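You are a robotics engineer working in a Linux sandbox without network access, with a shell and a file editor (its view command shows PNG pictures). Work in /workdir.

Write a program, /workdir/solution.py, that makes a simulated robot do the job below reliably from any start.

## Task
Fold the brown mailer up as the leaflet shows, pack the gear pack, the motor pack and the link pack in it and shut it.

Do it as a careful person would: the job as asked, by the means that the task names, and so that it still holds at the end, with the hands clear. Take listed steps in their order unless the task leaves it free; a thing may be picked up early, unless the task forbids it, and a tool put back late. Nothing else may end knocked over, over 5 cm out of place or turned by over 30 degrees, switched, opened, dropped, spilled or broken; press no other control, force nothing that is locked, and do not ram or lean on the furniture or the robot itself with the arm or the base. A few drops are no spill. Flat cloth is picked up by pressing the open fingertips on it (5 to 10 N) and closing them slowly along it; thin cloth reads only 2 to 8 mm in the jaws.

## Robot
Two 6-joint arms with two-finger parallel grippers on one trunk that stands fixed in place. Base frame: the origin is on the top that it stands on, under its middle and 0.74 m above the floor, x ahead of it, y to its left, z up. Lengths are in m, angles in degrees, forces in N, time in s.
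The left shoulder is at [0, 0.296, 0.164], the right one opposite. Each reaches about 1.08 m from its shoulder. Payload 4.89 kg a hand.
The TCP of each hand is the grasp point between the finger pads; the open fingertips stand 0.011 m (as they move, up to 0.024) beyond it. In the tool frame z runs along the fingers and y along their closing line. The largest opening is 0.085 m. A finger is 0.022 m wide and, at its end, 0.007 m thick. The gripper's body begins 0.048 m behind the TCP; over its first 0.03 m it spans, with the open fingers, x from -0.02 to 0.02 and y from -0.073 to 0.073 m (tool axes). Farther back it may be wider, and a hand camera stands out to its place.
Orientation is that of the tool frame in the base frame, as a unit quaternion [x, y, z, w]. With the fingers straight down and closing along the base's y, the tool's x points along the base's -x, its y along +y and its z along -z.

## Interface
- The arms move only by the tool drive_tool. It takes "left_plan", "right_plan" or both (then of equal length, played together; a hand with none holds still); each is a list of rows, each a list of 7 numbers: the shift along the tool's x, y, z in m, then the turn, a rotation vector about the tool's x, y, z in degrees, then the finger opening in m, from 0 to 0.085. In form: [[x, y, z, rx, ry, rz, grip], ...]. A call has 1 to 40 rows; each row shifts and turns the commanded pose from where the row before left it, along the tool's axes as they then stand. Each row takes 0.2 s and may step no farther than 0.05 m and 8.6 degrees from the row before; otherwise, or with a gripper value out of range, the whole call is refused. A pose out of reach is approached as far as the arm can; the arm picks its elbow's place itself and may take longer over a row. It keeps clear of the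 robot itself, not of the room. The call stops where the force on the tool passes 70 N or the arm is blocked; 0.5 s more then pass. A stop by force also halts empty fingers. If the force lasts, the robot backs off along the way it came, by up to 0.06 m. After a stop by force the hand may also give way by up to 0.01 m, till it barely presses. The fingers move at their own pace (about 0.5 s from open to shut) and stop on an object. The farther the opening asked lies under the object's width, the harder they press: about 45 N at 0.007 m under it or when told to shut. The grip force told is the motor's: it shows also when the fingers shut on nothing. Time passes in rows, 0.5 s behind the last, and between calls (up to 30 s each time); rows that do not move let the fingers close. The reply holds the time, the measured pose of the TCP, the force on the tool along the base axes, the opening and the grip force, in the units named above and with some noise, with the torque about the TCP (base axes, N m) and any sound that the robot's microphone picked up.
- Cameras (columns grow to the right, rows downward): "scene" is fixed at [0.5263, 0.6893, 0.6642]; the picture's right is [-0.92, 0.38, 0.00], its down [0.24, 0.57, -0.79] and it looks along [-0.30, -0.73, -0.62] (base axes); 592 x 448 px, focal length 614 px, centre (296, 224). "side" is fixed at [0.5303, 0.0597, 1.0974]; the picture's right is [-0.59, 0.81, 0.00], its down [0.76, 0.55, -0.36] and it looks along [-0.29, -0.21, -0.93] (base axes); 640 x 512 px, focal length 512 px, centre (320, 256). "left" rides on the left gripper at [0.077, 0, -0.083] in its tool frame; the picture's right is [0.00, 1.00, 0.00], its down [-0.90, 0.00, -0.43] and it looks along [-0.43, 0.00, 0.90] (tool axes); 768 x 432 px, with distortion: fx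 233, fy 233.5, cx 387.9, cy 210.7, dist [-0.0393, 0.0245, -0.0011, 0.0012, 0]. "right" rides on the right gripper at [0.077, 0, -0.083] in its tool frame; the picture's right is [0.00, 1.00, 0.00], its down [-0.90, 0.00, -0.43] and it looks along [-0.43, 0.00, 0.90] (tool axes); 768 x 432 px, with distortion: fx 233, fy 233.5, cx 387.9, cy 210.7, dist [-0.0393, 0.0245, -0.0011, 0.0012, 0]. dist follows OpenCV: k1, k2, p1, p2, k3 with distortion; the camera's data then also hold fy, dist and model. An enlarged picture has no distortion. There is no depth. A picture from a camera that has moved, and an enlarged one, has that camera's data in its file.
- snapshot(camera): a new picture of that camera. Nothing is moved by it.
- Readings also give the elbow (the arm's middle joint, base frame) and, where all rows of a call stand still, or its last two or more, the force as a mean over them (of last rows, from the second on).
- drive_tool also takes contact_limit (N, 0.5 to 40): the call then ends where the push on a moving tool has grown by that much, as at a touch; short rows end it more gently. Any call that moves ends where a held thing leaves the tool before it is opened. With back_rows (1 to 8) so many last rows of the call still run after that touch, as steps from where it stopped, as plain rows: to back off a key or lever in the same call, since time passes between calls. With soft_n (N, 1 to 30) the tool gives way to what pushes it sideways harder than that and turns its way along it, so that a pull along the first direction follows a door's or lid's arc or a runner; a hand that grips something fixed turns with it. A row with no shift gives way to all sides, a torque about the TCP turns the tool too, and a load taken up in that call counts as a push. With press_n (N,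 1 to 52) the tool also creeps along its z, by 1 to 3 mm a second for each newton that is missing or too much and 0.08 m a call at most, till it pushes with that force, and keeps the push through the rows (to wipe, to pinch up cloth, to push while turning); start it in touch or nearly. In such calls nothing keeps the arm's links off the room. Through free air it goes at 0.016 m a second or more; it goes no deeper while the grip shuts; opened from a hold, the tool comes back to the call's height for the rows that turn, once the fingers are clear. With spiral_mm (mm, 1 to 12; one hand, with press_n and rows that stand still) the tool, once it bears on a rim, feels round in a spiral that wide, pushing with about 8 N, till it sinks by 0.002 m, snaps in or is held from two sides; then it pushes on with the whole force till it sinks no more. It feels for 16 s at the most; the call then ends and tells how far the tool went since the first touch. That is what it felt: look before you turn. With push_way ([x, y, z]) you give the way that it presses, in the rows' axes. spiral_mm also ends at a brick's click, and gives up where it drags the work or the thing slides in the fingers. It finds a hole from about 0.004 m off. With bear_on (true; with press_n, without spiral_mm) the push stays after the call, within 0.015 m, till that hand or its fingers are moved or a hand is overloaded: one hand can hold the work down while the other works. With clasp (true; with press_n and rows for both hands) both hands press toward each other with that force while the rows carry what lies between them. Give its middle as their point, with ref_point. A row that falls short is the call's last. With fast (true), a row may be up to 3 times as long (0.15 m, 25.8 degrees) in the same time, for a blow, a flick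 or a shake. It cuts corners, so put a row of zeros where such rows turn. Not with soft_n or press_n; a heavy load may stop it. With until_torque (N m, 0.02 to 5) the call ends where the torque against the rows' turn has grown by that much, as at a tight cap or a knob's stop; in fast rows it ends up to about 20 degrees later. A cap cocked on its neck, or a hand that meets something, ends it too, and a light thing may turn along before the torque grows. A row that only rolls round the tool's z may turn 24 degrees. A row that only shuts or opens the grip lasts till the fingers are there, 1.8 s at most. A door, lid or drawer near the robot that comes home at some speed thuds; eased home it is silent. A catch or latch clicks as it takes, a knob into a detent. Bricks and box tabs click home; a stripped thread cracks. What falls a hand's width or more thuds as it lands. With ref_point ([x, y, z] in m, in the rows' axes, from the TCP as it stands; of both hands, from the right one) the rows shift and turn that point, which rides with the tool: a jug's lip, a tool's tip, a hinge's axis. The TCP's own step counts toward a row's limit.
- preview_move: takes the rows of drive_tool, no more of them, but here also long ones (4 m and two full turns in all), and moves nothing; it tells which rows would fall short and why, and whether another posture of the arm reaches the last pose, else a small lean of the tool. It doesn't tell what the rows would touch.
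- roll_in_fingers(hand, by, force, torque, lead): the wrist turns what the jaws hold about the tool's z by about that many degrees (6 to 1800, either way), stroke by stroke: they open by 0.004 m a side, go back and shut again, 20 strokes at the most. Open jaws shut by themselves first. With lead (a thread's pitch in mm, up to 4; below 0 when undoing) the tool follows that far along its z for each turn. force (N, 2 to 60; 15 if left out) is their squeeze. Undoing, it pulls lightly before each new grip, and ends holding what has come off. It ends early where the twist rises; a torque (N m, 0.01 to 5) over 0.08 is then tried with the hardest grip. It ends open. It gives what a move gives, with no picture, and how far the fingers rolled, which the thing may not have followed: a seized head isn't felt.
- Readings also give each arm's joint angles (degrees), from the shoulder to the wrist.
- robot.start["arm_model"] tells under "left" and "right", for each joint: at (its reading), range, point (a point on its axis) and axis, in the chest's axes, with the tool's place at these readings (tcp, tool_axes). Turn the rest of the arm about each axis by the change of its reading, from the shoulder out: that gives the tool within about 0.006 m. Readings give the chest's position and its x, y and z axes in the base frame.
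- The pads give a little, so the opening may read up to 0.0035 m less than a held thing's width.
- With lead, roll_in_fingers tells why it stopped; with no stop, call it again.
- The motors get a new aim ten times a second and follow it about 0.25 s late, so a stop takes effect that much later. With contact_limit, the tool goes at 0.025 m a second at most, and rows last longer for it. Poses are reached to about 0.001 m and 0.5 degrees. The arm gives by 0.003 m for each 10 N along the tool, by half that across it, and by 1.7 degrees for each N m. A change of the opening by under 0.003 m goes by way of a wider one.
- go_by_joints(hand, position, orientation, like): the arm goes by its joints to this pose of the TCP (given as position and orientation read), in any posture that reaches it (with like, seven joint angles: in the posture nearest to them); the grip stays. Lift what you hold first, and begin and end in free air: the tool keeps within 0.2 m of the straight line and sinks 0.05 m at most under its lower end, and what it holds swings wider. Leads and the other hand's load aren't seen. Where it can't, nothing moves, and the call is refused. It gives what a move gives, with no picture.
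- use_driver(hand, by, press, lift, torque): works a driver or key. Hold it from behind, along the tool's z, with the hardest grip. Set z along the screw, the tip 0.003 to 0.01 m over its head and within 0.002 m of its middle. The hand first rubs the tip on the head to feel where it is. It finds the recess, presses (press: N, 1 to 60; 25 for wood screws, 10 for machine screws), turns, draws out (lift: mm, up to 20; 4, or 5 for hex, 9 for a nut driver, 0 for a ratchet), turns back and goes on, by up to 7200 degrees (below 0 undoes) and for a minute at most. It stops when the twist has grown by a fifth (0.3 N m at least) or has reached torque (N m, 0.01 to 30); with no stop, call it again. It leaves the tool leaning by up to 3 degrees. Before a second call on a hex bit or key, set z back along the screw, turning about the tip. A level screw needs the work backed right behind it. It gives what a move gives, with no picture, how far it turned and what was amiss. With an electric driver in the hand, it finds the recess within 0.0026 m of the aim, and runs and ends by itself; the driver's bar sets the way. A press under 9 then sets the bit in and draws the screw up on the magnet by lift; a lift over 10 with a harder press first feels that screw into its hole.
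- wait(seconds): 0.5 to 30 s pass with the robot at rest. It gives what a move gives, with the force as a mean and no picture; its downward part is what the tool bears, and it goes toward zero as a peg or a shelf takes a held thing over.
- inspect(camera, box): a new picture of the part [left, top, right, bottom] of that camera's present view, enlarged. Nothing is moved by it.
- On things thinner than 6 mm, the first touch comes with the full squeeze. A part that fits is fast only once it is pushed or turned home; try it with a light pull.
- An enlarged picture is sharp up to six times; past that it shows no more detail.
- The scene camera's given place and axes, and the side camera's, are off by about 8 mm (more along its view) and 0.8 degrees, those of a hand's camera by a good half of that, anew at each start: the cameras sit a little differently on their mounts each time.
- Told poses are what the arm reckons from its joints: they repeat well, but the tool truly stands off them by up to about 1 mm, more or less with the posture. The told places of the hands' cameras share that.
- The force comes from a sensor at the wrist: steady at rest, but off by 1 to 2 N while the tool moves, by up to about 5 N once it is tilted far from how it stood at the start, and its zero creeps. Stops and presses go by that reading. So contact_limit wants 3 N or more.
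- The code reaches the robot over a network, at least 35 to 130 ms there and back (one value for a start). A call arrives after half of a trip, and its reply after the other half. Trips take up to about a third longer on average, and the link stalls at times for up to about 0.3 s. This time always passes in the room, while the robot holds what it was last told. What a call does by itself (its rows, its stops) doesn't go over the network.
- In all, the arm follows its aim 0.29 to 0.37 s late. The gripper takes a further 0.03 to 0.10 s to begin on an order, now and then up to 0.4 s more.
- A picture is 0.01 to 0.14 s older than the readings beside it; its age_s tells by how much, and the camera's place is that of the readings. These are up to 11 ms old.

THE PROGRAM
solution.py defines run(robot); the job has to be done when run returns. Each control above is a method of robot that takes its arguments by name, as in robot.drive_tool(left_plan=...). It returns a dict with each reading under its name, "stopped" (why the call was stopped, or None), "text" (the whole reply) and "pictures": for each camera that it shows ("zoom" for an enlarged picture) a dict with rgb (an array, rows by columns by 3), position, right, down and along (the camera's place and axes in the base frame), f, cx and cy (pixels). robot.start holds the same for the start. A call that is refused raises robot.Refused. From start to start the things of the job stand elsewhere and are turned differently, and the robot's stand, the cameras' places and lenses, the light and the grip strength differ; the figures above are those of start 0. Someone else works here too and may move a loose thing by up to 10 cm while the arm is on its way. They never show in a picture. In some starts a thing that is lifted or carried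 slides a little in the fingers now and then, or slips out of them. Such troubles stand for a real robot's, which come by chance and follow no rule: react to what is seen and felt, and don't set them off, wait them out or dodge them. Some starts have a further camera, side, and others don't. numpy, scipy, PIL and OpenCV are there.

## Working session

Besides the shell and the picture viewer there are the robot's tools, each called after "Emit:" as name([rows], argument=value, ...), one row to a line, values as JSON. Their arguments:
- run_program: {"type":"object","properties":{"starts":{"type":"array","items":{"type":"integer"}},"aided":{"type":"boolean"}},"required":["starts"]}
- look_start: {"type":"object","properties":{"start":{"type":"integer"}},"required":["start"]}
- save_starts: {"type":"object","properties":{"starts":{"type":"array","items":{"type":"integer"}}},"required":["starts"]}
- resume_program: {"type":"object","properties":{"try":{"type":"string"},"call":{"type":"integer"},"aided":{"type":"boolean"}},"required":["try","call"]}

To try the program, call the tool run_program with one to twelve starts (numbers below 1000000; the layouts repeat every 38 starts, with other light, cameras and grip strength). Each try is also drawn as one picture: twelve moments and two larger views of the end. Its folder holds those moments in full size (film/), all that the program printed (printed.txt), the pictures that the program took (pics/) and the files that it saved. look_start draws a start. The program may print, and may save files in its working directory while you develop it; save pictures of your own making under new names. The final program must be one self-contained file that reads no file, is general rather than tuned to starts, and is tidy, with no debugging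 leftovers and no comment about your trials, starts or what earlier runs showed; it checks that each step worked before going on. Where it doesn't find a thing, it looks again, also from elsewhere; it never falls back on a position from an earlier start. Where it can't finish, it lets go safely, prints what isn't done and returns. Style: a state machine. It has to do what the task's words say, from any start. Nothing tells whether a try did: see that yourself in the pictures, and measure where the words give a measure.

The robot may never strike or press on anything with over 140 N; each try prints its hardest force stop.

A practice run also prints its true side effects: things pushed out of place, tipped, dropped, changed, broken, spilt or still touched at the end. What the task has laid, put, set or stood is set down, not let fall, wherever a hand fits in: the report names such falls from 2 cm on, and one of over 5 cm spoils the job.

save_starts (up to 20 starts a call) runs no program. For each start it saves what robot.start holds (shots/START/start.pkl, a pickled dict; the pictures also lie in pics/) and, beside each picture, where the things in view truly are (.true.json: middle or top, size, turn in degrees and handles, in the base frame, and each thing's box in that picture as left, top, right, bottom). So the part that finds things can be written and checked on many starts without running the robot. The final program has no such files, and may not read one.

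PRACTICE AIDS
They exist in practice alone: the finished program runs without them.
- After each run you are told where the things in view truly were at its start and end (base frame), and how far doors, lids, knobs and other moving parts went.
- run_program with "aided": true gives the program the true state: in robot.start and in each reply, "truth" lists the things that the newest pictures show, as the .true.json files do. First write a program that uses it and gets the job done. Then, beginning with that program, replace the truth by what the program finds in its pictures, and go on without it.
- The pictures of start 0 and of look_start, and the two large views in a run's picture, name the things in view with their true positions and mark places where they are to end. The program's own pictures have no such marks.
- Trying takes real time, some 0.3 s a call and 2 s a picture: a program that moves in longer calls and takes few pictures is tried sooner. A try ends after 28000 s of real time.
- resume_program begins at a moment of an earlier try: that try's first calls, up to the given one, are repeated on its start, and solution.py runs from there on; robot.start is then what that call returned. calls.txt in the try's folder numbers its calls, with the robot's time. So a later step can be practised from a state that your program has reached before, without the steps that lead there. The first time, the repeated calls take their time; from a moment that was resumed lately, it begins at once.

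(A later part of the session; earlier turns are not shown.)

View /workdir/runs/015_start19/film.png

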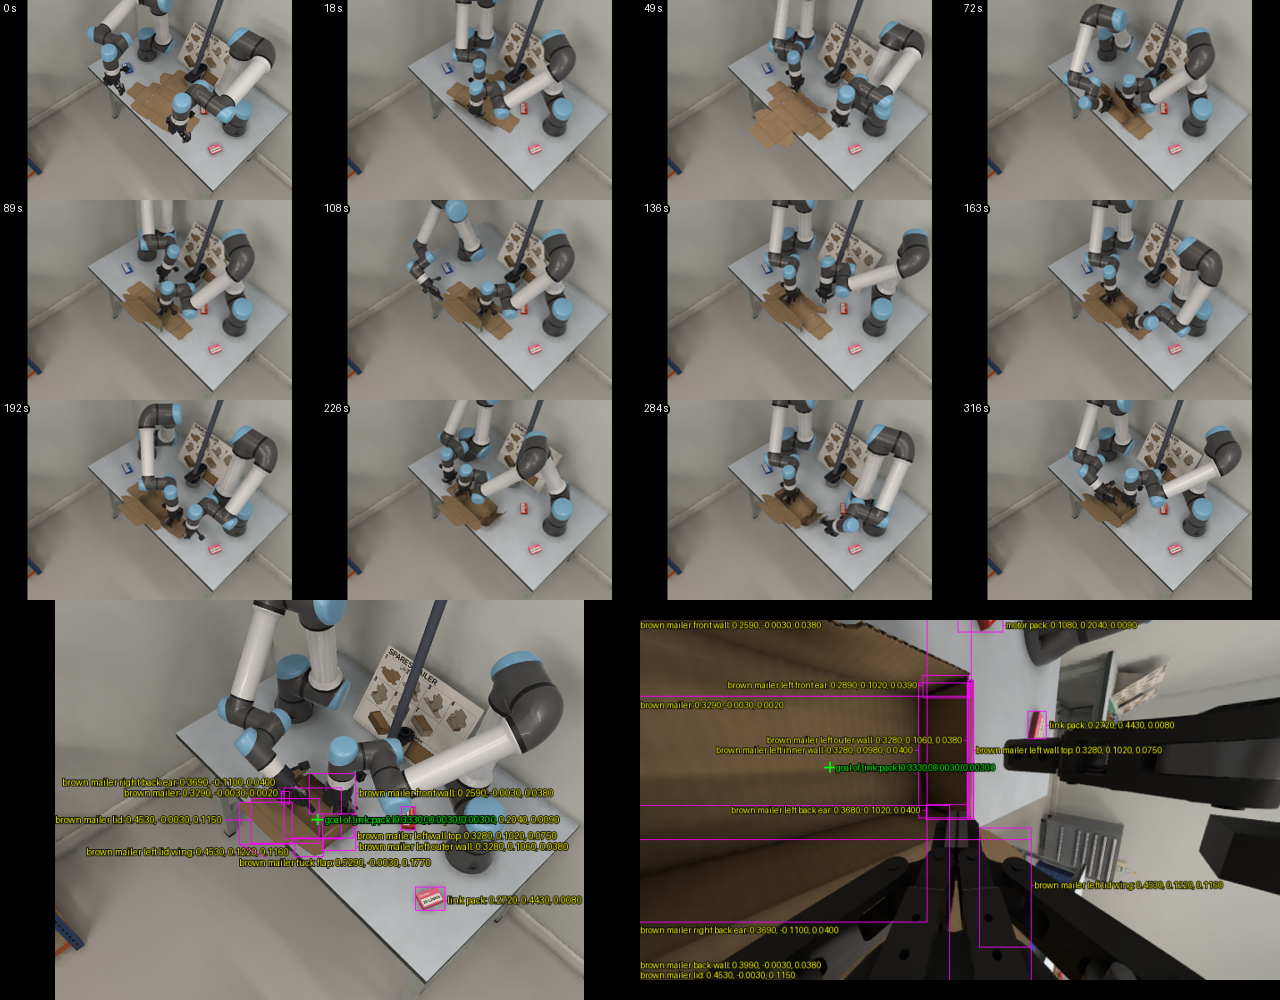

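```bash
cd /workdir
for s in 34 32; do echo == $s; cut -c1-170 runs/014_start$s/printed.txt | grep -v '^ *$' | awk '$1>=108' | head -60; done; cat dev/loc.py; cat /tmp/t12.py
```

```text
== 34
108 220s let_go R(55.4,0.4,86.1) F(1,-0,-0) w30   | 
109 221s away R(229.9,-20.1,108.9) F(-0,-0,-1) w0   | 
110 222s let_go L(-212.6,0.3,148.8) F(0,1,-0) w0   | 
111 223s let_go L(-212.8,0.1,158.1) F(0,0,-0) w0   | 
112 225s crease_inner R(274.4,9.8,39.3) F(0,-0,-1) w0   | 
113 228s hold_down L(160.7,-0.6,34.7) F(0,0,-0) w60   | 
114 229s hold_down L(160.9,-0.8,6.4) F(0,1,-0) w60   | 
115 231s hold_down L(160.9,0.2,4.1) F(-5,-2,36) w63   | RWT=1
116 232s rub_up R(276.8,10.2,4.7) F(1,0,-0) w0   | 
117 234s rub_up R(277.2,10.1,0.1) F(1,-0,-1) w0 TOUCH  | 
118 236s rub_up R(270.3,10.5,0.5) F(2,-0,-1) w0 TOUCH  | 
119 237s rub_up R(270.4,10.4,0.1) F(6,-1,0) w0   | 
120 240s rub_up R(239.7,10.8,59.3) F(5,-0,2) w0   | RWT=14 RIW=42
121 242s rub_up R(289.7,9.7,13.8) F(1,0,-1) w0   | RWT=1 RIW=17
122 243s let_go L(160.7,-0.6,9.7) F(1,1,0) w60 stopped in row 3 (left hand): the held thing left the tool; the commanded pose is now the   | 
123 244s let_go L(161.1,0.1,90.7) F(1,1,-0) w60   | 
124 247s hold_down L(-55.6,0.1,33.4) F(1,0,1) w30   | 
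125 248s hold_down L(-54.7,-0.3,5.5) F(0,1,0) w30   | 
126 250s hold_down L(-54.5,0.1,3.2) F(-2,-5,28) w31   | 
127 253s raise_side R(208.0,0.1,31.9) F(3,0,0) w0   | ROW=14 RWT=9 RIW=34
128 258s raise_side R(88.9,1.5,93.9) F(4,-1,1) w0   | FW=86 RFE=96 ROW=91 RWT=20 RIW=42 RBE=92
129 260s raise_side R(211.2,0.3,64.2) F(1,-0,0) w0   | RFE=85 ROW=46 RWT=7 RIW=21 RBE=84
130 262s roll_side R(227.7,0.0,57.8) F(1,-0,-0) w52   | 
131 266s roll_side R(86.4,2.9,64.2) F(4,-0,3) w55   | brown(327,1,2,-90,0) FW=85 RFE=104 ROW=91 RWT=50 RIW=46 RBE=98
132 267s roll_side R(88.8,3.3,39.7) F(2,0,10) w58   | RFE=89 ROW=89 RWT=31 RIW=92 RBE=89
133 270s roll_side R(101.5,3.4,36.3) F(-5,-1,5) w52   | ROW=87 RWT=35 RIW=79
134 276s roll_side R(101.4,3.3,36.3) F(-4,1,5) w50   | brown(327,0,2,-90,0) RBE=88
135 277s roll_side R(98.9,3.3,36.7) F(-2,-0,8) w46   | BW=76
136 278s let_go R(100.3,3.4,79.2) F(1,0,1) w29 stopped in row 3 (right hand): the held thing left the tool; the commanded pose is now the  | RFE=86 ROW=65 RWT=36 RIW=71 R
137 280s let_go R(99.9,2.0,112.7) F(2,0,-1) w26   | ROW=63 RWT=28 RIW=57
138 281s let_go R(98.4,3.7,126.2) F(0,-0,-1) w26   | ROW=50 RWT=24 RIW=48
139 282s let_go L(-55.8,-0.3,19.7) F(-0,1,-0) w33 stopped in row 3 (left hand): the held thing left the tool; the commanded pose is now the   | 
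140 284s let_go L(-55.7,-0.5,146.1) F(-0,1,-0) w30   | 
141 286s stage3 L(-216.1,-5.2,65.5) F(0,0,1) w0   | 
142 287s let_go R(98.1,3.5,136.8) F(0,0,-1) w26   | 
143 289s hold_down R(55.2,0.1,34.5) F(0,0,-0) w30   | 
144 290s hold_down R(54.9,0.1,6.3) F(1,0,-1) w30   | 
145 293s hold_down R(55.4,0.3,3.3) F(3,-2,23) w25   | brown(327,1,2,-90,0)
146 295s roll_side L(-228.1,-0.2,57.8) F(-0,1,0) w52   | 
147 298s roll_side L(-87.2,-0.2,64.7) F(-2,2,3) w54   | LFE=107 FW=85 LOW=92 LWT=53 LIW=42 LBE=99
148 300s roll_side L(-88.1,-0.1,41.3) F(4,-1,14) w56   | LFE=90 LOW=89 LWT=29 LIW=103 LBE=89
149 302s roll_side L(-89.6,0.2,39.9) F(-4,0,0) w54 stopped in row 7 (right hand): the force on the tool passed its limit at 70 N (the reading  | brown(329,7,2,-89,0) LIW=
TROUBLE stopped in row 7 (right hand): the force on the tool passed its limit at 70 N (the readings are from after the stop); the commanded pose is now the measured one
== 32
108 217s raise_side L(-211.9,-1.2,64.7) F(-0,-0,-1) w0   | LFE=84 LOW=48 LWT=1 LIW=19 BW=76 LBE=84
109 218s let_go R(56.1,0.2,15.6) F(1,0,0) w30 stopped in row 3 (right hand): the held thing left the tool; the commanded pose is now the  | 
110 219s let_go R(55.5,0.3,87.0) F(0,0,-0) w30   | 
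111 221s away R(229.7,-20.4,109.5) F(0,0,-0) w0   | 
112 222s let_go L(-211.7,-1.6,148.6) F(-0,-0,-2) w0   | 
113 223s let_go L(-211.7,-1.5,158.5) F(-1,-0,-2) w0   | 
114 225s crease_inner R(273.6,9.3,39.8) F(0,0,1) w0   | 
115 227s hold_down L(160.4,-0.5,35.5) F(-0,-0,-0) w60   | 
116 228s hold_down L(160.8,0.0,7.9) F(0,0,0) w60   | 
117 230s hold_down L(161.3,0.7,4.5) F(-5,-3,33) w64   | RWT=1
118 232s rub_up R(276.7,9.7,5.1) F(0,0,1) w0   | 
119 234s rub_up R(276.6,9.7,0.0) F(-0,0,0) w0 TOUCH  | 
120 236s rub_up R(270.2,10.0,0.4) F(1,0,0) w0 TOUCH  | 
121 236s rub_up R(270.1,10.1,0.0) F(6,-0,2) w0   | 
122 240s rub_up R(239.3,9.7,59.0) F(5,1,4) w0   | RIW=42 RWT=14
123 242s rub_up R(290.1,9.8,14.1) F(0,0,1) w0   | RIW=17 RWT=1
124 243s let_go L(160.4,-0.1,14.4) F(0,-1,0) w64 stopped in row 3 (left hand): the held thing left the tool; the commanded pose is now the   | 
125 244s let_go L(161.5,1.0,92.5) F(0,-0,-1) w60   | 
126 246s hold_down L(-55.5,0.1,33.9) F(1,-0,1) w30   | 
127 247s hold_down L(-55.7,0.5,6.1) F(-0,1,1) w30   | 
128 249s hold_down L(-55.3,1.0,3.4) F(-4,-2,29) w32   | 
129 253s raise_side R(208.2,-1.1,31.9) F(5,-0,-0) w0   | RIW=34 RWT=9 ROW=13
130 258s raise_side R(89.0,-0.7,93.9) F(3,1,2) w0   | RIW=38 RWT=14 RFE=109 ROW=95 RBE=111
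131 260s raise_side R(212.6,-0.8,64.0) F(1,-0,0) w0   | FW=75 RIW=19 RWT=1 RFE=85 ROW=48 RBE=85
132 262s roll_side R(227.9,-0.5,57.5) F(2,1,-0) w52   | 
133 265s roll_side R(86.3,-0.1,66.6) F(1,-0,10) w54   | FW=74 RIW=42 RWT=45 RFE=120 ROW=97 RBE=121 BW=74
134 266s roll_side R(88.9,1.3,42.8) F(1,0,21) w53   | FW=71 RIW=85 RWT=13 RFE=102 ROW=94 RBE=108 BW=72
135 269s roll_side R(95.8,1.3,46.2) F(2,-1,5) w48 stopped in row 7 (right hand): the held thing left the tool; the commanded pose is now the  | RWT=16 RFE=89 ROW=87 RBE=9
136 270s roll_side R(97.3,1.3,45.7) F(4,-1,7) w46 stopped in row 1 (right hand): the held thing left the tool; the commanded pose is now the  | RIW=87 RWT=15 RBE=93
137 271s roll_side R(97.6,1.5,43.7) F(-10,-6,30) w44   | RIW=96 RWT=8 ROW=88 RBE=93
138 277s roll_side R(97.9,1.9,37.7) F(-16,-2,15) w44   | brown(328,-1,2,-90,0) FW=72 RIW=99 RWT=13 RBE=90 BW=73
139 278s roll_side R(97.9,1.9,37.7) F(-5,-1,18) w44   | RIW=98 RWT=14
140 279s let_go R(100.4,1.0,85.5) F(-0,1,2) w36 stopped in row 3 (right hand): the held thing left the tool; the commanded pose is now the  | RIW=78 RWT=28 RFE=87 LOW=48 
141 280s let_go R(99.2,0.5,114.7) F(0,0,0) w36   | RIW=60 RWT=21 RFE=85 RBE=85
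142 281s let_go R(97.2,2.2,128.3) F(1,0,0) w35   | RIW=58 ROW=52
143 282s let_go L(-56.2,0.9,20.8) F(0,0,-0) w30 stopped in row 3 (left hand): the held thing left the tool; the commanded pose is now the   | 
144 284s let_go L(-55.7,1.1,147.2) F(0,-0,-0) w30   | 
145 286s stage3 L(-215.7,-0.4,66.8) F(-0,-1,-0) w0   | 
146 287s let_go R(97.1,2.4,137.8) F(0,0,-0) w35   | 
147 289s hold_down R(55.5,0.3,33.9) F(1,0,0) w30   | 
148 291s hold_down R(55.4,0.6,5.7) F(0,-0,0) w30   | 
149 292s hold_down R(55.4,1.3,3.4) F(4,-2,29) w32   | 
150 294s roll_side L(-228.2,-0.4,58.2) F(0,-1,-1) w52   | 
151 297s roll_side L(-86.2,0.2,67.0) F(-1,-1,8) w55   | LFE=127 FW=71 LOW=100 LWT=42 LIW=39 BW=71 LBE=128
152 299s roll_side L(-86.7,1.4,44.3) F(1,-2,24) w49   | LFE=115 FW=68 LOW=98 LWT=10 LIW=82 BW=68 LBE=117
153 301s roll_side L(-96.8,1.2,47.4) F(12,-4,32) w50   | LFE=99 FW=66 LOW=91 LWT=9 LIW=87 BW=66 LBE=101
154 307s roll_side L(-97.7,0.5,47.3) F(11,-3,31) w49   | brown(329,-1,2,-90,0) LFE=97 LIW=88 BW=67 LBE=99
155 308s roll_side L(-95.3,0.4,46.4) F(10,-2,29) w49   | LFE=100 FW=67 LOW=92 LWT=8 LBE=102
156 309s let_go L(-99.0,-0.3,114.4) F(-1,0,0) w27   | LOW=69 LWT=19 LIW=54 LBE=84
157 310s let_go L(-94.5,0.1,126.6) F(-1,1,0) w26   | LFE=84 LIW=52
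158 311s let_go R(55.6,-0.5,16.2) F(1,0,1) w28 stopped in row 3 (right hand): the held thing left the tool; the commanded pose is now the  | 
159 313s let_go R(54.5,0.4,86.3) F(0,-0,-0) w30   | LOW=53
160 314s away R(218.1,-22.3,109.5) F(-0,-0,0) w0   | brown(327,-12,2,-89,0) RIW=46 RWT=15 LOW=49 ROW=39
"""local harness"""
import sys,glob; sys.path.insert(0,'/workdir/dev')
import sim as S
from sim import Sim,things
for _f in sorted(glob.glob('/workdir/dev/parts/[a-h]_*.py')): exec(compile(open(_f).read(),_f,'exec'),globals())
exec(open('/workdir/dev/aid.py').read(),globals())
def resume(f,log=True,start=6,edge=.43,**k):
    s=Sim(start,edge=edge,**k); s.load(f); spy=Spy(s,log); rig=Rig(spy); F=Folder(rig); F.box=spy.frame()
    for h in HANDS: rig.aim[h]=rig.aim[h]._replace(grip=s.g[h]*1000)
    if log: spy.after=s.report
    return s,spy,rig,F
import mujoco
class Geo:
    """static clearance queries in the planning model"""
    def __init__(g,box):
        g.s=s=Sim(6,place=(box.origin[0]/1000,box.origin[1]/1000,box.yaw),edge=.49); s.nopacks(); g.rig=Rig(s); g.box=box
        g.hg={h:[i for i in range(s.m.ngeom) if s.m.geom(i).name.split()[0]==h and s.m.geom_contype[i]>1] for h in HANDS}
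    def card(g,**A):
        for n,a in A.items():
            for k,m in enumerate(g.s.names):
                if m.replace(' ','_').endswith(n): g.s.d.qpos[g.s.qa[k]]=np.radians(a)
    def hand(g,h,P):
        d=g.s.d; d.joint(h).qpos[:3]=P.p/1000; d.joint(h).qpos[3:]=Rotation.from_matrix(P.R).as_quat(scalar_first=True); q=S.g2q(P.grip/1000)
        for k in 'ab': d.joint(h+k+'1').qpos[0]=q; d.joint(h+k+'2').qpos[0]=-q
    def cloud(g,i):
        if not hasattr(g,'cl'): list(g.s.faces()); g.cl={}
        if i not in g.cl:
            v,f,_=g.s.hull[i]; P=[]
            for t in f:
                n=int(max(np.linalg.norm(v[t]-v[np.roll(t,1)],axis=1))/.006)+1
                P+=[(a*v[t[0]]+b*v[t[1]]+(n-a-b)*v[t[2]])/n for a in range(n+1) for b in range(n+1-a)]
            P=np.array(P); _,k=np.unique(np.round(P/.004),axis=0,return_index=True); g.cl[i]=np.vstack([v,P[k]])
        return g.cl[i]
    def gap(g,h,names,skip=()):
        s=g.s; mujoco.mj_kinematics(s.m,s.d); best=(60,'')
        ids=[i for i in g.hg[h] if s.m.geom(i).name.split()[1][:3] not in skip]
        P=np.vstack([g.cloud(i)@s.d.geom_xmat[i].reshape(3,3).T+s.d.geom_xpos[i] for i in ids])*1000; who=np.concatenate([[i]*len(g.cloud(i)) for i in ids])
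        for n in names:
            if n=='table': d=P[:,2]; w=who
            else:
                p=[p for p in S.PAN if p[0]==n][0]; B=s.d.body(n); L=(P-B.xpos*1000)@B.xmat.reshape(3,3)+(*(p[2] or (0,0)),0); V=np.array(p[4],float)
                k=(np.abs(L[:,2])<25)&(L[:,:2]>V.min(0)-25).all(1)&(L[:,:2]<V.max(0)+25).all(1); L=L[k]; w=who[k]
                if not len(L): continue
                E=np.roll(V,-1,0)-V; N=np.c_[E[:,1],-E[:,0]]/np.linalg.norm(E,axis=1)[:,None]; N*=np.sign(((V-V.mean(0))*N).sum(1))[:,None]
                o=np.maximum((L[:,:2]@N.T-(V*N).sum(1)).max(1),0); d=np.hypot(o,np.maximum(np.abs(L[:,2])-1.5,0))
            k=d.argmin(); best=min(best,(round(float(d[k]),1),s.m.geom(w[k]).name.split()[1]+'|'+n))
        return best
    def arms(g,poses):
        q={h:g.rig.arms[h].inverse(P) for h,P in poses.items()}
        r=min(g.rig.arms[h].room(q[h]) for h in q)
        if len(q)==2 and r>-99: r=min(r,min(segment_gap(a,b) for a in g.rig.arms['left'].links(q['left'])[4:] for b in g.rig.arms['right'].links(q['right'])[4:]))
        return r
import sys; sys.path.insert(0,'/workdir/dev')
from loc import *
exec(open('/workdir/dev/e.py').read())
s=Sim(34,edge=.43); s.nopacks(); spy=Spy(s,False); rig=Rig(spy); F=Folder(rig); F.box=spy.frame()
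stage1(spy,rig,F); s.report(); s.save('/tmp/st2.pkl')
spy.log=True;spy.after=s.report
stage2(spy,rig,F); s.save('/tmp/st3.pkl')
stage3(spy,rig,F); s.save('/tmp/st4.pkl')
```

```bash
cd /workdir && cat dev/sim.py; cat /tmp/t14.py
```

```text
"""My own planning model: mailer + two floating 2F-85 hands, arms kinematic only."""
import json,glob,pickle,numpy as np,mujoco,cv2
from scipy.spatial.transform import Rotation as Rot
from scipy.spatial import ConvexHull
def rect(x0,x1,y0,y1): return [(x0,y0),(x1,y0),(x1,y1),(x0,y1)]
def panels():
    P=[('base',None,None,None,rect(-108.3,108.3,-66.5,66.5),0)]
    P.append(('front wall','base',(0,-66.5),(-1,0,0),rect(-105,105,-139.5,-66.5),210))
    P.append(('back wall','base',(0,66.5),(1,0,0),rect(-105,105,66.5,139.5),210))
    P.append(('lid','back wall',(0,139.5),(1,0,0),rect(-97,97,139.5,268.5),194))
    P.append(('tuck flap','lid',(0,268.5),(1,0,0),[(-92,268.5),(92,268.5),(92,318),(87,330),(75,335),(-75,335),(-87,330),(-92,318)],184))
    for n,s in(('left',-1),('right',1)):
        ax=(0,-s,0)
        for m,t in(('front',-1),('back',1)):
            P.append((f'{n} {m} ear',f'{m} wall',(s*105,t*103.8),ax,[(s*x,t*y) for x,y in[(105,69.5),(164.5,69.5),(167,72.5),(167,122),(142,135),(105,138)]],68))
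        P.append((f'{n} outer wall','base',(s*108.3,0),ax,rect(s*108.3,s*181.3,-67.5,67.5),133))
        P.append((f'{n} wall top',f'{n} outer wall',(s*181.3,0),ax,rect(s*181.3,s*188,-63.5,63.5),200))
        P.append((f'{n} inner wall',f'{n} wall top',(s*188,0),ax,[(s*188,-63.5),(s*259,-60.5),(s*259,60.5),(s*188,63.5)],70))
        P.append((f'{n} lid wing','lid',(s*97,202),ax,[(s*x,y) for x,y in[(97,141.5),(110,144),(123,150),(140,166),(160.5,196),(160.5,239.5),(97,262)]],120))
    return P
PAN=panels()
KPM=0.25/210
def build(th,hp,mu=0.6,edge=0.47,muf=0.7):
    ass='';kids={}
    for p in PAN: kids.setdefault(p[1],[]).append(p)
    def body(p,par):
        nonlocal ass
        n,_,piv,ax,poly,L=p; piv=np.array(piv or (0,0))/1000
        v=[(x/1000-piv[0],y/1000-piv[1],z) for x,y in poly for z in(-.0015,.0015)]
        a=np.array(v); lo,hi=a.min(0),a.max(0)
        if len(poly)==4 and 'inner' not in n:
            g=f'<geom name="{n}" class="c" type="box" pos="{f3((lo+hi)/2)}" size="{f3((hi-lo)/2)}"/>'
        else:
            ass+=f'<mesh name="{n}" vertex="{f3(a.ravel())}"/>'; g=f'<geom name="{n}" class="c" type="mesh" mesh="{n}"/>'
        if par is None:
            m=th['brown mailer']; h=f'<body name="{n}" pos="{m["centre"][0]} {m["centre"][1]} 0.0015" euler="0 0 {m["yaw"]}"><freejoint name="base"/>'
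        else:
            h=f'<body name="{n}" pos="{f3(piv-par)} 0"><joint name="{n}" axis="{f3(ax)}" stiffness="{KPM*L}" damping="{KPM*L*0.02}" armature="2e-5" frictionloss="{KPM*L*0.02}"/>'
        return h+g+''.join(body(k,piv) for k in kids.get(n,[]))+'</body>'
    card=body(PAN[0],None)
    hands='';eq='';act=''
    for i,h in enumerate(('left','right')):
        p,R=hp[h]; q=Rot.from_matrix(R).as_quat(scalar_first=True); z0=-0.1387
        ct=f'contype="{2<<i}" conaffinity="{1+(4>>i)}"'
        f=''
        for s,k in((1,'a'),(-1,'b')):
            f+=f'''<body name="{h}{k}link" pos="0 {s*.0132} {z0+.0609}" euler="0 0 {0 if s>0 else 180}" gravcomp="1"><joint name="{h}{k}1" axis="1 0 0" damping="0.15" armature="0.003" range="-1 45.7" solreflimit="0.002 1" solimplimit="0.99 0.999 0.001"/>
<geom name="{h} link{k}" class="h" {ct} type="box" pos="0 .0185 .022" euler="-40.06 0 0" size=".0195 .006 .034"/>
<body pos="0 .037 .044" gravcomp="1"><joint name="{h}{k}2" axis="1 0 0" damping="0.05" armature="0.003"/>
<geom name="{h} pad{k}" class="h" {ct} type="box" pos="0 -.0039 .0258" size=".011 .0036 .01875" friction="{muf}" priority="1"/>
<geom name="{h} foll{k}" class="h" {ct} type="mesh" mesh="foll"/></body></body>'''
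            eq+=f'<joint joint1="{h}{k}2" joint2="{h}{k}1" polycoef="0 -1 0 0 0" solref="0.004 1" solimp="0.99 0.999 0.001"/>'
        eq+=f'<joint joint1="{h}b1" joint2="{h}a1" solref="0.004 1" solimp="0.99 0.999 0.001"/>'
        act+=f'<position name="{h}" joint="{h}a1" kp="80" kv="1" forcerange="-5 5"/>'
        hands+=f'''<body name="{h}" pos="{f3(p)}" quat="{f3(q)}" gravcomp="1"><freejoint name="{h}"/><inertial pos="0 0 0" mass="6" diaginertia=".05 .05 .05"/>
<geom name="{h} palm" class="h" {ct} type="box" pos="0 0 {z0+.055}" size=".021 .04 .02"/>
<geom name="{h} body" class="h" {ct} type="cylinder" pos="0 0 {z0-.015}" size=".04 .06"/>
<geom name="{h} cam" class="h" {ct} type="box" pos="0.083 0 -0.096" euler="0 -25.5 0" size=".016 .016 .014"/>
<geom name="{h} camarm" class="h" {ct} type="capsule" fromto="0.04 0 -0.125 0.08 0 -0.105" size=".008"/>{f}</body>'''
    packs=''
    for n,c in(('gear pack','.1 .2 .8'),('motor pack','.8 .1 .1'),('link pack','.9 .4 .5')):
        t=th[n]; packs+=f'<body name="{n}" pos="{f3(t["centre"])}" euler="0 0 {t["yaw"]}"><freejoint name="{n}"/><geom name="{n}" type="box" size="{f3(np.array(t["size"])/2)}" mass="0.05" rgba="{c} 1" friction="0.5"/></body>'
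    return f'''<mujoco><option timestep="0.001" integrator="implicitfast" cone="elliptic" impratio="5"/>
<default><geom solref="0.004 1" solimp="0.95 0.99 0.001"/><default class="c"><geom density="170" friction="{mu}" rgba=".75 .55 .3 1"/></default><default class="h"><geom density="2000" friction="0.6" rgba=".3 .3 .33 1"/></default></default>
<asset>{ass}<mesh name="foll" vertex="{f3(np.array([(x*w,y,z) for x in(-1,1) for y,z,w in[(-.005,-.004,.0135),(-.005,.007,.0135),(-.001,.026,.008),(.003,.012,.011),(.023,-.003,.0135),(.023,-.012,.0135),(.012,-.014,.0135)]]).ravel())}"/></asset>
<worldbody><geom name="table" type="box" pos="{edge-.5} 0 -0.02" size=".5 .7 .02" friction="0.6" rgba=".7 .75 .8 1"/>{card}{hands}{packs}</worldbody><equality>{eq}</equality><actuator>{act}</actuator></mujoco>'''
def f3(v): return ' '.join(f'{x:.6g}' for x in v)
def g2q(w): return np.radians(40.06)-np.arcsin((0.037-(0.0854-w)/2)/0.0575)
def q2g(q): return 0.0854-2*(0.037-0.0575*np.sin(np.radians(40.06)-q))
class Arm:
    def __init__(s,m):
        k=[0,1,3,4,5,6]; c=np.array([0,0,.164])
        s.at=np.array(m['at'])[k]; s.rng=np.array(m['range'])[k]; s.P=np.array(m['point'])[k]+c; s.A=np.array(m['axis'])[k]; s.A/=np.linalg.norm(s.A,axis=1)[:,None]
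        s.tcp=np.array(m['tcp'])+c; s.R=Rot.from_matrix(np.array(m['tool_axes']).T).as_matrix(); s.q=s.at.copy()
    def fk(s,q):
        R=np.eye(3);t=np.zeros(3);P=[];A=[]
        Q=Rot.from_rotvec(s.A*np.radians(q-s.at)[:,None]).as_matrix()
        for i in range(6):
            P.append(R@s.P[i]+t);A.append(R@s.A[i]); t=t+R@(s.P[i]-Q[i]@s.P[i]); R=R@Q[i]
        return R@s.tcp+t,R@s.R,np.array(P),np.array(A)
    def ik(s,p,R,q=None,n=12):
        q=(s.q if q is None else q).copy()
        for _ in range(n):
            t,Q,P,A=s.fk(q); e=np.r_[p-t,Rot.from_matrix(R@Q.T).as_rotvec()]
            if np.abs(e).max()<1e-4: break
            J=np.vstack([np.cross(A,t-P).T,A.T]); d=np.degrees(J.T@np.linalg.solve(J@J.T+1e-5*np.eye(6),e)); q+=d*min(1,20/np.abs(d).max())
        return q,np.abs(e).max()
    def caps(s,q):
        t,R,P,A=s.fk(q); u=P[1]-P[0]; u/=np.linalg.norm(u); off=np.linalg.norm(P[1]-P[0]); w=P[4]-P[3]; w/=np.linalg.norm(w); v=P[5]-P[4]; v=v-R[:,2]*(v@R[:,2]); c5=P[4]+v; v/=np.linalg.norm(v)
        e=P[2]+u*(off-(P[2]-P[0])@u)
        return {'base':(P[0]*[1,1,0],P[0],.07),'sh':(P[0],P[1]+u*.015,.06),'upper':(P[1],e,.05),'elb':(e+u*.015,P[2],.06),'fore':(P[2],P[3],.042),'w1':(P[3]-w*.025,P[4],.042),'w2':(P[4]-v*.025,c5,.042),'w3':(c5-R[:,2]*.025,t-R[:,2]*.11,.042),'cam':(t+R@[.08,0,-.096],t+R@[.04,0,-.12],.02),'fing':(t+R@[0,-.04,-.06],t+R@[0,.04,-.06],.02)}
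def segd(a,b,c,d):
    u=b-a;v=d-c;w=a-c;A=u@u;B=u@v;C=v@v;D=u@w;E=v@w;den=A*C-B*B
    s=np.clip((B*E-C*D)/den,0,1) if den>1e-12 else 0.
    t=np.clip((B*s+E)/C,0,1); s=np.clip((B*t-D)/A,0,1); return np.linalg.norm(w+s*u-t*v)
MAST={'pole':(np.array([0,0,0.]),np.array([0,0,.8]),.025),'clamp':(np.array([-.05,0,.085]),np.array([.05,0,.085]),.03),'foot':(np.array([0,0,0.]),np.array([0,0,.02]),.05)}
def clearance(caps):
    out=[]
    if len(caps)==2:
        for a,A in caps['left'].items():
            for b,B in caps['right'].items():
                if a in('base','sh') and b in('base','sh'): continue
                out.append((segd(A[0],A[1],B[0],B[1])-A[2]-B[2],f'L{a}-R{b}'))
    for h,C in caps.items():
        for a in('fore','w1','w2','w3','cam','fing'):
            A=C[a]
            for b,B in MAST.items(): out.append((segd(A[0],A[1],B[0],B[1])-A[2]-B[2],f'{h} {a}-{b}'))
            if a in('w1','w2','fore'): out.append((min(A[0][2],A[1][2])-A[2],f'{h} {a}-table'))
            if a!='fore':
                for b in('base','sh','upper')+(('fore',) if a in('cam','fing','w3') else ()):
                    B=C[b]; out.append((segd(A[0],A[1],B[0],B[1])-A[2]-B[2],f'{h} {a}-{b}'))
    return min(out)
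def things(s):
    th={}
    for f in glob.glob(f'/workdir/shots/{s}/pics/*.true.json'):
        for t in json.load(open(f))['things']: th[t['name']]=t
    return th
class Refused(Exception): pass
class Sim:
    Refused=Refused
    def __init__(s,start=6,mu=0.6,edge=0.47,place=None,muf=0.7):
        st=pickle.load(open(f'/workdir/shots/{start}/start.pkl','rb')); th=things(start)
        if place: th['brown mailer'].update(centre=[*place[:2],.002],yaw=place[2])
        s.H=('left','right'); s.th=th
        s.cmd={h:(np.array(st[h+'_position']),Rot.from_quat(st[h+'_orientation']).as_matrix()) for h in s.H}
        s.m=mujoco.MjModel.from_xml_string(build(th,s.cmd,mu,edge,muf)); s.d=mujoco.MjData(s.m); mujoco.mj_forward(s.m,s.d)
        s.arm={h:Arm(st['arm_model'][h]) for h in s.H}; s.model=st['arm_model']
        s.names=[p[0] for p in PAN[1:]]; s.qa=np.array([s.m.joint(n).qposadr[0] for n in s.names]); s.hi=np.zeros(len(s.qa)); s.lo=s.hi.copy()
        s.bid={h:s.m.body(h).id for h in s.H}; s.va={h:s.m.joint(h).dofadr[0] for h in s.H}
        for h in s.H: s.m.dof_damping[s.va[h]:s.va[h]+6]=[300]*3+[2.5]*3
        s.g={h:.085 for h in s.H}; s.gq={h:.085 for h in s.H}; s.F={h:np.zeros(3) for h in s.H}; s.M={h:np.zeros(3) for h in s.H}; s.bear={h:False for h in s.H}
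        s.lock={}; s.frames=[]; s.warn={}; s.touch={}; s.peak={h:0 for h in s.H}; s.film_dt=None; s.next_film=0; s.view=(35,30); s.qr={h:[s.arm[h].q.copy(),s.arm[h].q.copy()] for h in s.H}
        s.start=s.reply()
    def save(s,f): pickle.dump((s.d.qpos,s.d.qvel,s.d.ctrl,s.d.time,s.m.qpos_spring,s.m.jnt_stiffness,s.hi,s.lo,s.cmd,s.g,s.gq,s.bear,s.lock,{h:a.q for h,a in s.arm.items()}),open(f,'wb'))
    def load(s,f):
        s.d.qpos[:],s.d.qvel[:],s.d.ctrl[:],s.d.time,s.m.qpos_spring[:],s.m.jnt_stiffness[:],s.hi,s.lo,s.cmd,s.g,s.gq,s.bear,s.lock,q=pickle.load(open(f,'rb'))
        for h in q: s.arm[h].q=q[h]; s.qr[h]=[q[h].copy(),q[h].copy()]
        mujoco.mj_forward(s.m,s.d); s.tick(); s.start=s.reply()
    def pose(s,h): return s.d.xpos[s.bid[h]].copy(),s.d.xmat[s.bid[h]].reshape(3,3).copy()
    def tick(s):
        for i,h in enumerate(s.H):
            p,R=s.pose(h); P,Q=s.cmd[h]; e=P-p; z=R[:,2]
            F=6667*e-3333*z*(z@e); E=Q@R.T; M=33.7*0.5*np.array([E[2,1]-E[1,2],E[0,2]-E[2,0],E[1,0]-E[0,1]])
            s.d.xfrc_applied[s.bid[h],:3]=F; s.d.xfrc_applied[s.bid[h],3:]=M; s.F[h]=-(F-300*s.d.qvel[s.va[h]:s.va[h]+3]); s.M[h]=-M
            s.gq[h]+=min(max((s.g[h] if s.g[h]>0 else -.007)-s.gq[h],-.00085),.00085); s.d.ctrl[i]=g2q(s.gq[h])
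        mujoco.mj_step(s.m,s.d,5)
        q=s.d.qpos[s.qa]; y=np.radians(9); r=s.m.qpos_spring[s.qa]; b=np.radians(8); s.m.qpos_spring[s.qa]=r+(np.clip(r,np.minimum(.6*(q-y),q-b),np.maximum(.6*(q+y),q+b))-r)*.005/.6
        for n in('left','right'):
            k=s.names.index(n+' outer wall')
            if n not in s.lock and q[k+1]+q[k+2]>2.9:
                b=s.d.body(n+' inner wall'); B=s.d.body('base'); t=B.xmat.reshape(3,3).T@(b.xpos+b.xmat.reshape(3,3)@[.071*(1 if n=='right' else -1),0,0]-B.xpos)
                if abs(t[0])>.1005 and t[2]<.004: s.lock[n]=1; s.sound='click'
            if n in s.lock:
                for j in range(k,k+3): s.m.qpos_spring[s.qa[j]]=np.pi/2; s.m.jnt_stiffness[s.m.joint(s.names[j]).id]=3
    def watch(s):
        f=np.zeros(6)
        for i in range(s.d.ncon):
            c=s.d.contact[i]; a,b=s.m.geom(c.geom1).name,s.m.geom(c.geom2).name
            if s.m.geom_contype[c.geom1]>1 or s.m.geom_contype[c.geom2]>1:
                mujoco.mj_contactForce(s.m,s.d,i,f); k=(a+'|'+b) if s.m.geom_contype[c.geom1]>1 else (b+'|'+a); s.touch[k]=max(s.touch.get(k,0),round(float(f[0]),1))
        for h in s.H: s.peak[h]=max(s.peak[h],round(float(np.linalg.norm(s.F[h])),1))
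        if s.film_dt and s.d.time>=s.next_film: s.next_film=s.d.time+s.film_dt; s.shot(f'{s.d.time:.1f}')
    def arms(s,hs):
        for h in hs:
            a=s.arm[h]; q,e=a.ik(*s.cmd[h])
            if np.abs(q-a.q).max()>30: s.warn[h+' jump']=round(np.abs(q-a.q).max())
            a.q=q; s.qr[h]=[np.minimum(q,s.qr[h][0]),np.maximum(q,s.qr[h][1])]
            if e>1e-3: s.warn[h+' reach']=round(e,3)
            for j in range(6):
                if not a.rng[j,0]<q[j]<a.rng[j,1]: s.warn[f'{h} q{j}']=round(q[j])
        d,n=clearance({h:s.arm[h].caps(s.arm[h].q) for h in s.H})
        if d<0.025: s.warn[n]=min(s.warn.get(n,99),round(d*1000))
        pts=np.array([s.d.body(p[0]).xpos+s.d.body(p[0]).xmat.reshape(3,3)@[(x-p[2][0])/1000,(y-p[2][1])/1000,0] for p in PAN if 'lid' in p[0] or 'tuck' in p[0] for x,y in p[4]+[np.mean(p[4],0)]])
        for h in hs:
            for n,(a,b,r) in s.arm[h].caps(s.arm[h].q).items():
                if n in('fore','w1','w2','w3'):
                    t=np.clip((pts-a)@(b-a)/((b-a)@(b-a)),0,1); d=np.linalg.norm(pts-a-t[:,None]*(b-a),axis=1).min()-r
                    if d<.01: s.warn[f'{h} {n}-lid']=min(s.warn.get(f'{h} {n}-lid',99),round(d*1000))
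    def report(s):
        t=', '.join(f'{k} {v}' for k,v in s.touch.items() if v>0.3)
        if t or s.warn: print('        pk',*s.peak.values(),t,'  WARN' if s.warn else '',s.warn or '')
        s.touch={}; s.warn={}; s.peak={h:0 for h in s.H}
    def drive_tool(s,left_plan=None,right_plan=None,contact_limit=None,press_n=None,push_way=None,bear_on=False,fast=False):
        pl={h:np.array(p,float) for h,p in(('left',left_plan),('right',right_plan)) if p is not None}; n=len(next(iter(pl.values()))); s.sound=None; stop=None
        for h,p in pl.items():
            k=3 if fast else 1
            if len(p)!=n or n>40 or np.linalg.norm(p[:,:3],axis=1).max()>.05*k or np.linalg.norm(p[:,3:6],axis=1).max()>8.6*k or p[:,6].min()<0 or p[:,6].max()>.085: raise Refused('rows')
        for h in s.H:
            if h in pl and not s.bear[h]: continue
            if h in pl: s.bear[h]=False
            if not s.bear[h] and np.linalg.norm(s.pose(h)[0]-s.cmd[h][0])>.002: s.cmd[h]=s.pose(h)
        F0={h:s.F[h].copy() for h in pl}
        for i in range(n):
            c0=dict(s.cmd); T=0.2; off={h:np.zeros(3) for h in pl}
            if contact_limit: T=max(T,max(np.linalg.norm(p[i,:3]) for p in pl.values())/.025)
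            for h in pl:
                if not np.abs(pl[h][i,:6]).max()>1e-9: T=max(T,abs(pl[h][i,6]-s.g[h])/.17)
                s.g[h]=pl[h][i,6]
            N=int(round(T/.005)); dR={h:Rot.from_rotvec(np.outer(np.arange(1,N+1)/N,pl[h][i,3:6]),degrees=True).as_matrix() for h in pl}
            for j in range(N):
                for h in pl:
                    p,R=c0[h]
                    if press_n:
                        w=R@np.array(push_way if push_way is not None else [0,0,1.]); w/=np.linalg.norm(w); off[h]+=w*.005*np.clip(.001*(press_n+s.F[h]@w),-.02,.02)
                    s.cmd[h]=(p+R@pl[h][i,:3]*(j+1)/N+off[h],R@dR[h][j])
                s.tick()
                if j%10==0: s.watch()
                if contact_limit and any(np.linalg.norm(s.F[h]-F0[h])>contact_limit and np.abs(pl[h][i,:6]).max()>0 for h in pl) and (i or j>12): stop=f'stopped in row {i+1}: the force on the tool changed by as much as was asked'
                if any(np.linalg.norm(s.F[h])>70 for h in pl) and j>12: stop=f'stopped in row {i+1}: force'
                if stop: break
            s.arms(pl); s.rows=getattr(s,'rows',0)+1
            if stop:
                for h in pl: s.cmd[h]=s.pose(h)
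                break
        if bear_on:
            for h in pl: s.bear[h]=True
        for j in range(100):
            s.tick()
            if j%10==0: s.watch()
        return s.reply(stop)
    def wait(s,seconds):
        for j in range(int(min(seconds,1)/.005)): s.tick()
        return s.reply()
    def snapshot(s,camera): r=s.reply(); r['pictures']={camera:None}; return r
    def reply(s,stop=None):
        r={'arm_model':s.model,'chest position':[0,0,.1642],'stopped':stop,'t':round(s.d.time,1),'pictures':{},'text':'chest axes '+(getattr(s,'sound',None) or '')}
        for h in s.H:
            p,R=s.pose(h); w=q2g(s.d.joint(h+'a1').qpos[0])
            r.update({h+'_joint angles':np.insert(s.arm[h].q,2,0),h+'_position':p,h+'_orientation':Rot.from_matrix(R).as_quat(),h+'_ft_force':s.F[h].copy(),h+'_ft_torque':s.M[h].copy(),h+'_width':w,h+'_grip_force':45. if w-s.g[h]>.002 or s.g[h]==0 else 0.})
        T=[]
        for n,b in(('brown mailer','base'),('gear pack',)*2,('motor pack',)*2,('link pack',)*2):
            B=s.d.body(b); R=B.xmat.reshape(3,3); T.append({'name':n,'centre':[round(float(x),4) for x in B.xpos],'size':s.th[n]['size'],'yaw':round(float(np.degrees(np.arctan2(R[1,0],R[0,0]))),1),'tilt':round(float(np.degrees(np.arccos(min(1,R[2,2])))))})
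        for n,a in zip(s.names,s.qa): T.append({'name':'brown mailer '+n,'now':round(float(np.degrees(s.d.qpos[a])),1),'pivot':list(s.d.body(n).xpos)})
        r['truth']=T; return r
    def faces(s):
        if not hasattr(s,'hull'):
            s.hull=[]
            for g in range(s.m.ngeom):
                t=s.m.geom_type[g]; z=s.m.geom_size[g]
                if t==6: v=np.array([[a,b,c] for a in(-1,1) for b in(-1,1) for c in(-1,1)])*z
                elif t==7: k=s.m.geom_dataid[g]; v=s.m.mesh_vert[s.m.mesh_vertadr[k]:][:s.m.mesh_vertnum[k]].astype(float)
                else: v=np.array([[z[0]*np.cos(a),z[0]*np.sin(a),c*z[1]] for a in np.arange(10)*np.pi/5 for c in(-1,1)])
                H=ConvexHull(v); s.hull.append((v,H.simplices,H.equations[:,:3]))
        for g,(v,f,n) in enumerate(s.hull):
            if g: R=s.d.geom_xmat[g].reshape(3,3); yield g,v@R.T+s.d.geom_xpos[g],f,n@R.T
    def render(s,az,el,W=400,Hh=320,scale=800,at=(0,.03,.07)):
        B=s.d.body('base'); R=B.xmat.reshape(3,3); yaw=np.arctan2(R[1,0],R[0,0]); Rb=Rot.from_euler('z',yaw).as_matrix()
        a,e=np.radians([az,el]); c=Rb@[np.sin(a)*np.cos(e),-np.cos(a)*np.cos(e),np.sin(e)]; r=Rb@[np.cos(a),np.sin(a),0]; u=np.cross(c,r); o=B.xpos*[1,1,0]+Rb@at
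        img=np.full((Hh,W,3),225,np.uint8); zb=np.full((Hh,W),-9.); ids=np.zeros((Hh,W),int); light=c*.5+np.array([0,0,.7])+r*.4; light/=np.linalg.norm(light)
        for g,v,f,n in s.faces():
            q=np.column_stack([(v-o)@r*scale+W/2,Hh/2-(v-o)@u*scale,(v-o)@c]); col=s.m.geom_rgba[g,2::-1]*255*(np.array([1.5,1.1,.9]) if s.m.geom_contype[g]==2 else 1)
            for t,nn in zip(f,n):
                if nn@c<=1e-3: continue
                p=q[t]; x0,y0=np.maximum(np.floor(p[:,:2].min(0)).astype(int),0); x1,y1=np.minimum(np.ceil(p[:,:2].max(0)).astype(int)+1,[W,Hh])
                if x1<=x0 or y1<=y0: continue
                try: Mi=np.linalg.inv(np.vstack([p[:,0],p[:,1],[1,1,1]]))
                except Exception: continue
                w=Mi[:,0,None,None]*np.arange(x0,x1)+Mi[:,1,None,None]*np.arange(y0,y1)[:,None]+Mi[:,2,None,None]; z=np.tensordot(p[:,2],w,1); k=(w.min(0)>=-1e-6)&(z>zb[y0:y1,x0:x1])
                zb[y0:y1,x0:x1][k]=z[k]; img[y0:y1,x0:x1][k]=np.clip(col*(.75+.5*(nn@light)),0,255); ids[y0:y1,x0:x1][k]=g
        img[:-1,:-1][(ids[1:,:-1]!=ids[:-1,:-1])|(ids[:-1,1:]!=ids[:-1,:-1])]=20
        return img
    def shot(s,tag='',view=None):
        im=s.render(*(view or s.view)); cv2.putText(im,tag,(3,14),0,.5,(0,0,200),1); s.frames.append(im)
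    def sheet(s,f='/tmp/s.png',cols=4,most=16):
        F=s.frames
        if not F: return
        if len(F)>most: F=[F[int(i)] for i in np.linspace(0,len(F)-1,most)]
        cols=min(cols,len(F)); F=F+[F[0]*0]*(-len(F)%cols); cv2.imwrite(f,np.vstack([np.hstack(F[i:i+cols]) for i in range(0,len(F),cols)]))
    def preset(s,**A):
        for n,a in A.items():
            for k,m in enumerate(s.names):
                if m.replace(' ','_').endswith(n): s.hi[k]=np.radians(max(a,0))/.56; s.lo[k]=np.radians(min(a,0))/.56; s.d.qpos[s.qa[k]]=s.m.qpos_spring[s.qa[k]]=np.radians(a)
        s.start=s.wait(1)
    def nopacks(s):
        for i,n in enumerate(('gear pack','motor pack','link pack')): s.d.joint(n).qpos[:2]=[-.3,.2*i]
import sys; sys.path.insert(0,'/workdir/dev')
from loc import *
box=Frame(328,-3,-90); G=Geo(box)
G.card(front_wall=86,back_wall=82,lid=-45,ear=90,left_outer_wall=90,left_wall_top=58,left_inner_wall=122,right_outer_wall=50,right_wall_top=26,right_inner_wall=66)
A=box.pose((-105,0,31),-Y,9); B=box.pose((-97,44,86),-Y,0,(48,14))
G.hand('left',A);G.hand('right',B); print(G.arms({'left':A,'right':B}),G.gap('right',['lid','right inner wall','left lid wing']))
G.s.shot('',(0,5,500,400,1100,(0,0,.1)));G.s.shot('',(-90,20,500,400,1100,(0,0,.1)));G.s.shot('',(180,50,500,400,1100,(0,0,.1))); G.s.sheet()
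```

```bash
cd /workdir && cut -c1-200 runs/014_start19/printed.txt | grep roll_side; cut -c1-250 runs/014_start34/printed.txt | grep roll_side;  ls runs/014_start34/film runs/014_start34/pics
```

```text
132 258s roll_side R(228.6,0.9,57.4) F(-0,-1,-1) w52   | 
133 262s roll_side R(87.3,0.9,64.2) F(1,-1,2) w53   | FW=86 RFE=97 RIW=41 RWT=56 ROW=91 RBE=97
134 264s roll_side R(89.4,2.1,39.8) F(0,1,15) w41   | RFE=91 RIW=103 RWT=36 RBE=92
135 266s roll_side R(96.4,1.3,37.3) F(-14,0,11) w28   | brown(328,-3,2,-90,0) RFE=90 LOW=46 RIW=114 RWT=39 ROW=90 RBE=90 BW=79
136 268s roll_side R(99.3,1.5,35.3) F(-5,2,8) w20   | brown(328,-4,2,-90,0) RIW=117 RWT=47 BW=80
137 270s roll_side R(96.7,0.7,32.6) F(-2,1,4) w26   | RIW=112
146 284s roll_side L(-228.1,-0.4,57.3) F(0,1,0) w52   | 
147 287s roll_side L(-87.0,-0.3,62.5) F(-0,0,3) w52   | LFE=98 LOW=91 LWT=58 LIW=40 LBE=95
148 288s roll_side L(-89.8,0.0,34.2) F(-0,0,4) w40   | LFE=90 LWT=57 LIW=86 LBE=93
149 291s roll_side L(-102.6,0.3,31.3) F(6,-0,2) w16   | LOW=90 LWT=56 LIW=116 BW=82 LBE=90
150 292s roll_side L(-105.7,0.1,31.3) F(-1,-1,4) w9   | LWT=58 LIW=122 BW=82
151 294s roll_side L(-101.7,-0.1,31.4) F(1,1,1) w26   | LWT=52 LIW=111
130 262s roll_side R(227.7,0.0,57.8) F(1,-0,-0) w52   | 
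131 266s roll_side R(86.4,2.9,64.2) F(4,-0,3) w55   | brown(327,1,2,-90,0) FW=85 RFE=104 ROW=91 RWT=50 RIW=46 RBE=98
132 267s roll_side R(88.8,3.3,39.7) F(2,0,10) w58   | RFE=89 ROW=89 RWT=31 RIW=92 RBE=89
133 270s roll_side R(101.5,3.4,36.3) F(-5,-1,5) w52   | ROW=87 RWT=35 RIW=79
134 276s roll_side R(101.4,3.3,36.3) F(-4,1,5) w50   | brown(327,0,2,-90,0) RBE=88
135 277s roll_side R(98.9,3.3,36.7) F(-2,-0,8) w46   | BW=76
146 295s roll_side L(-228.1,-0.2,57.8) F(-0,1,0) w52   | 
147 298s roll_side L(-87.2,-0.2,64.7) F(-2,2,3) w54   | LFE=107 FW=85 LOW=92 LWT=53 LIW=42 LBE=99
148 300s roll_side L(-88.1,-0.1,41.3) F(4,-1,14) w56   | LFE=90 LOW=89 LWT=29 LIW=103 LBE=89
149 302s roll_side L(-89.6,0.2,39.9) F(-4,0,0) w54 stopped in row 7 (right hand): the force on the tool passed its limit at 70 N (the reading  | brown(329,7,2,-89,0) LIW=106 RFE=85 ROW=49 BW=77
runs/014_start34/film:
00_0s.png
01_18s.png
02_42s.png
03_67s.png
04_86s.png
05_106s.png
06_128s.png
07_152s.png
08_182s.png
09_228s.png
10_267s.png
11_302s.png

runs/014_start34/pics:
000_left.json
000_left.png
000_right.json
000_right.png
000_scene.json
000_scene.png
000_side.json
000_side.png
```

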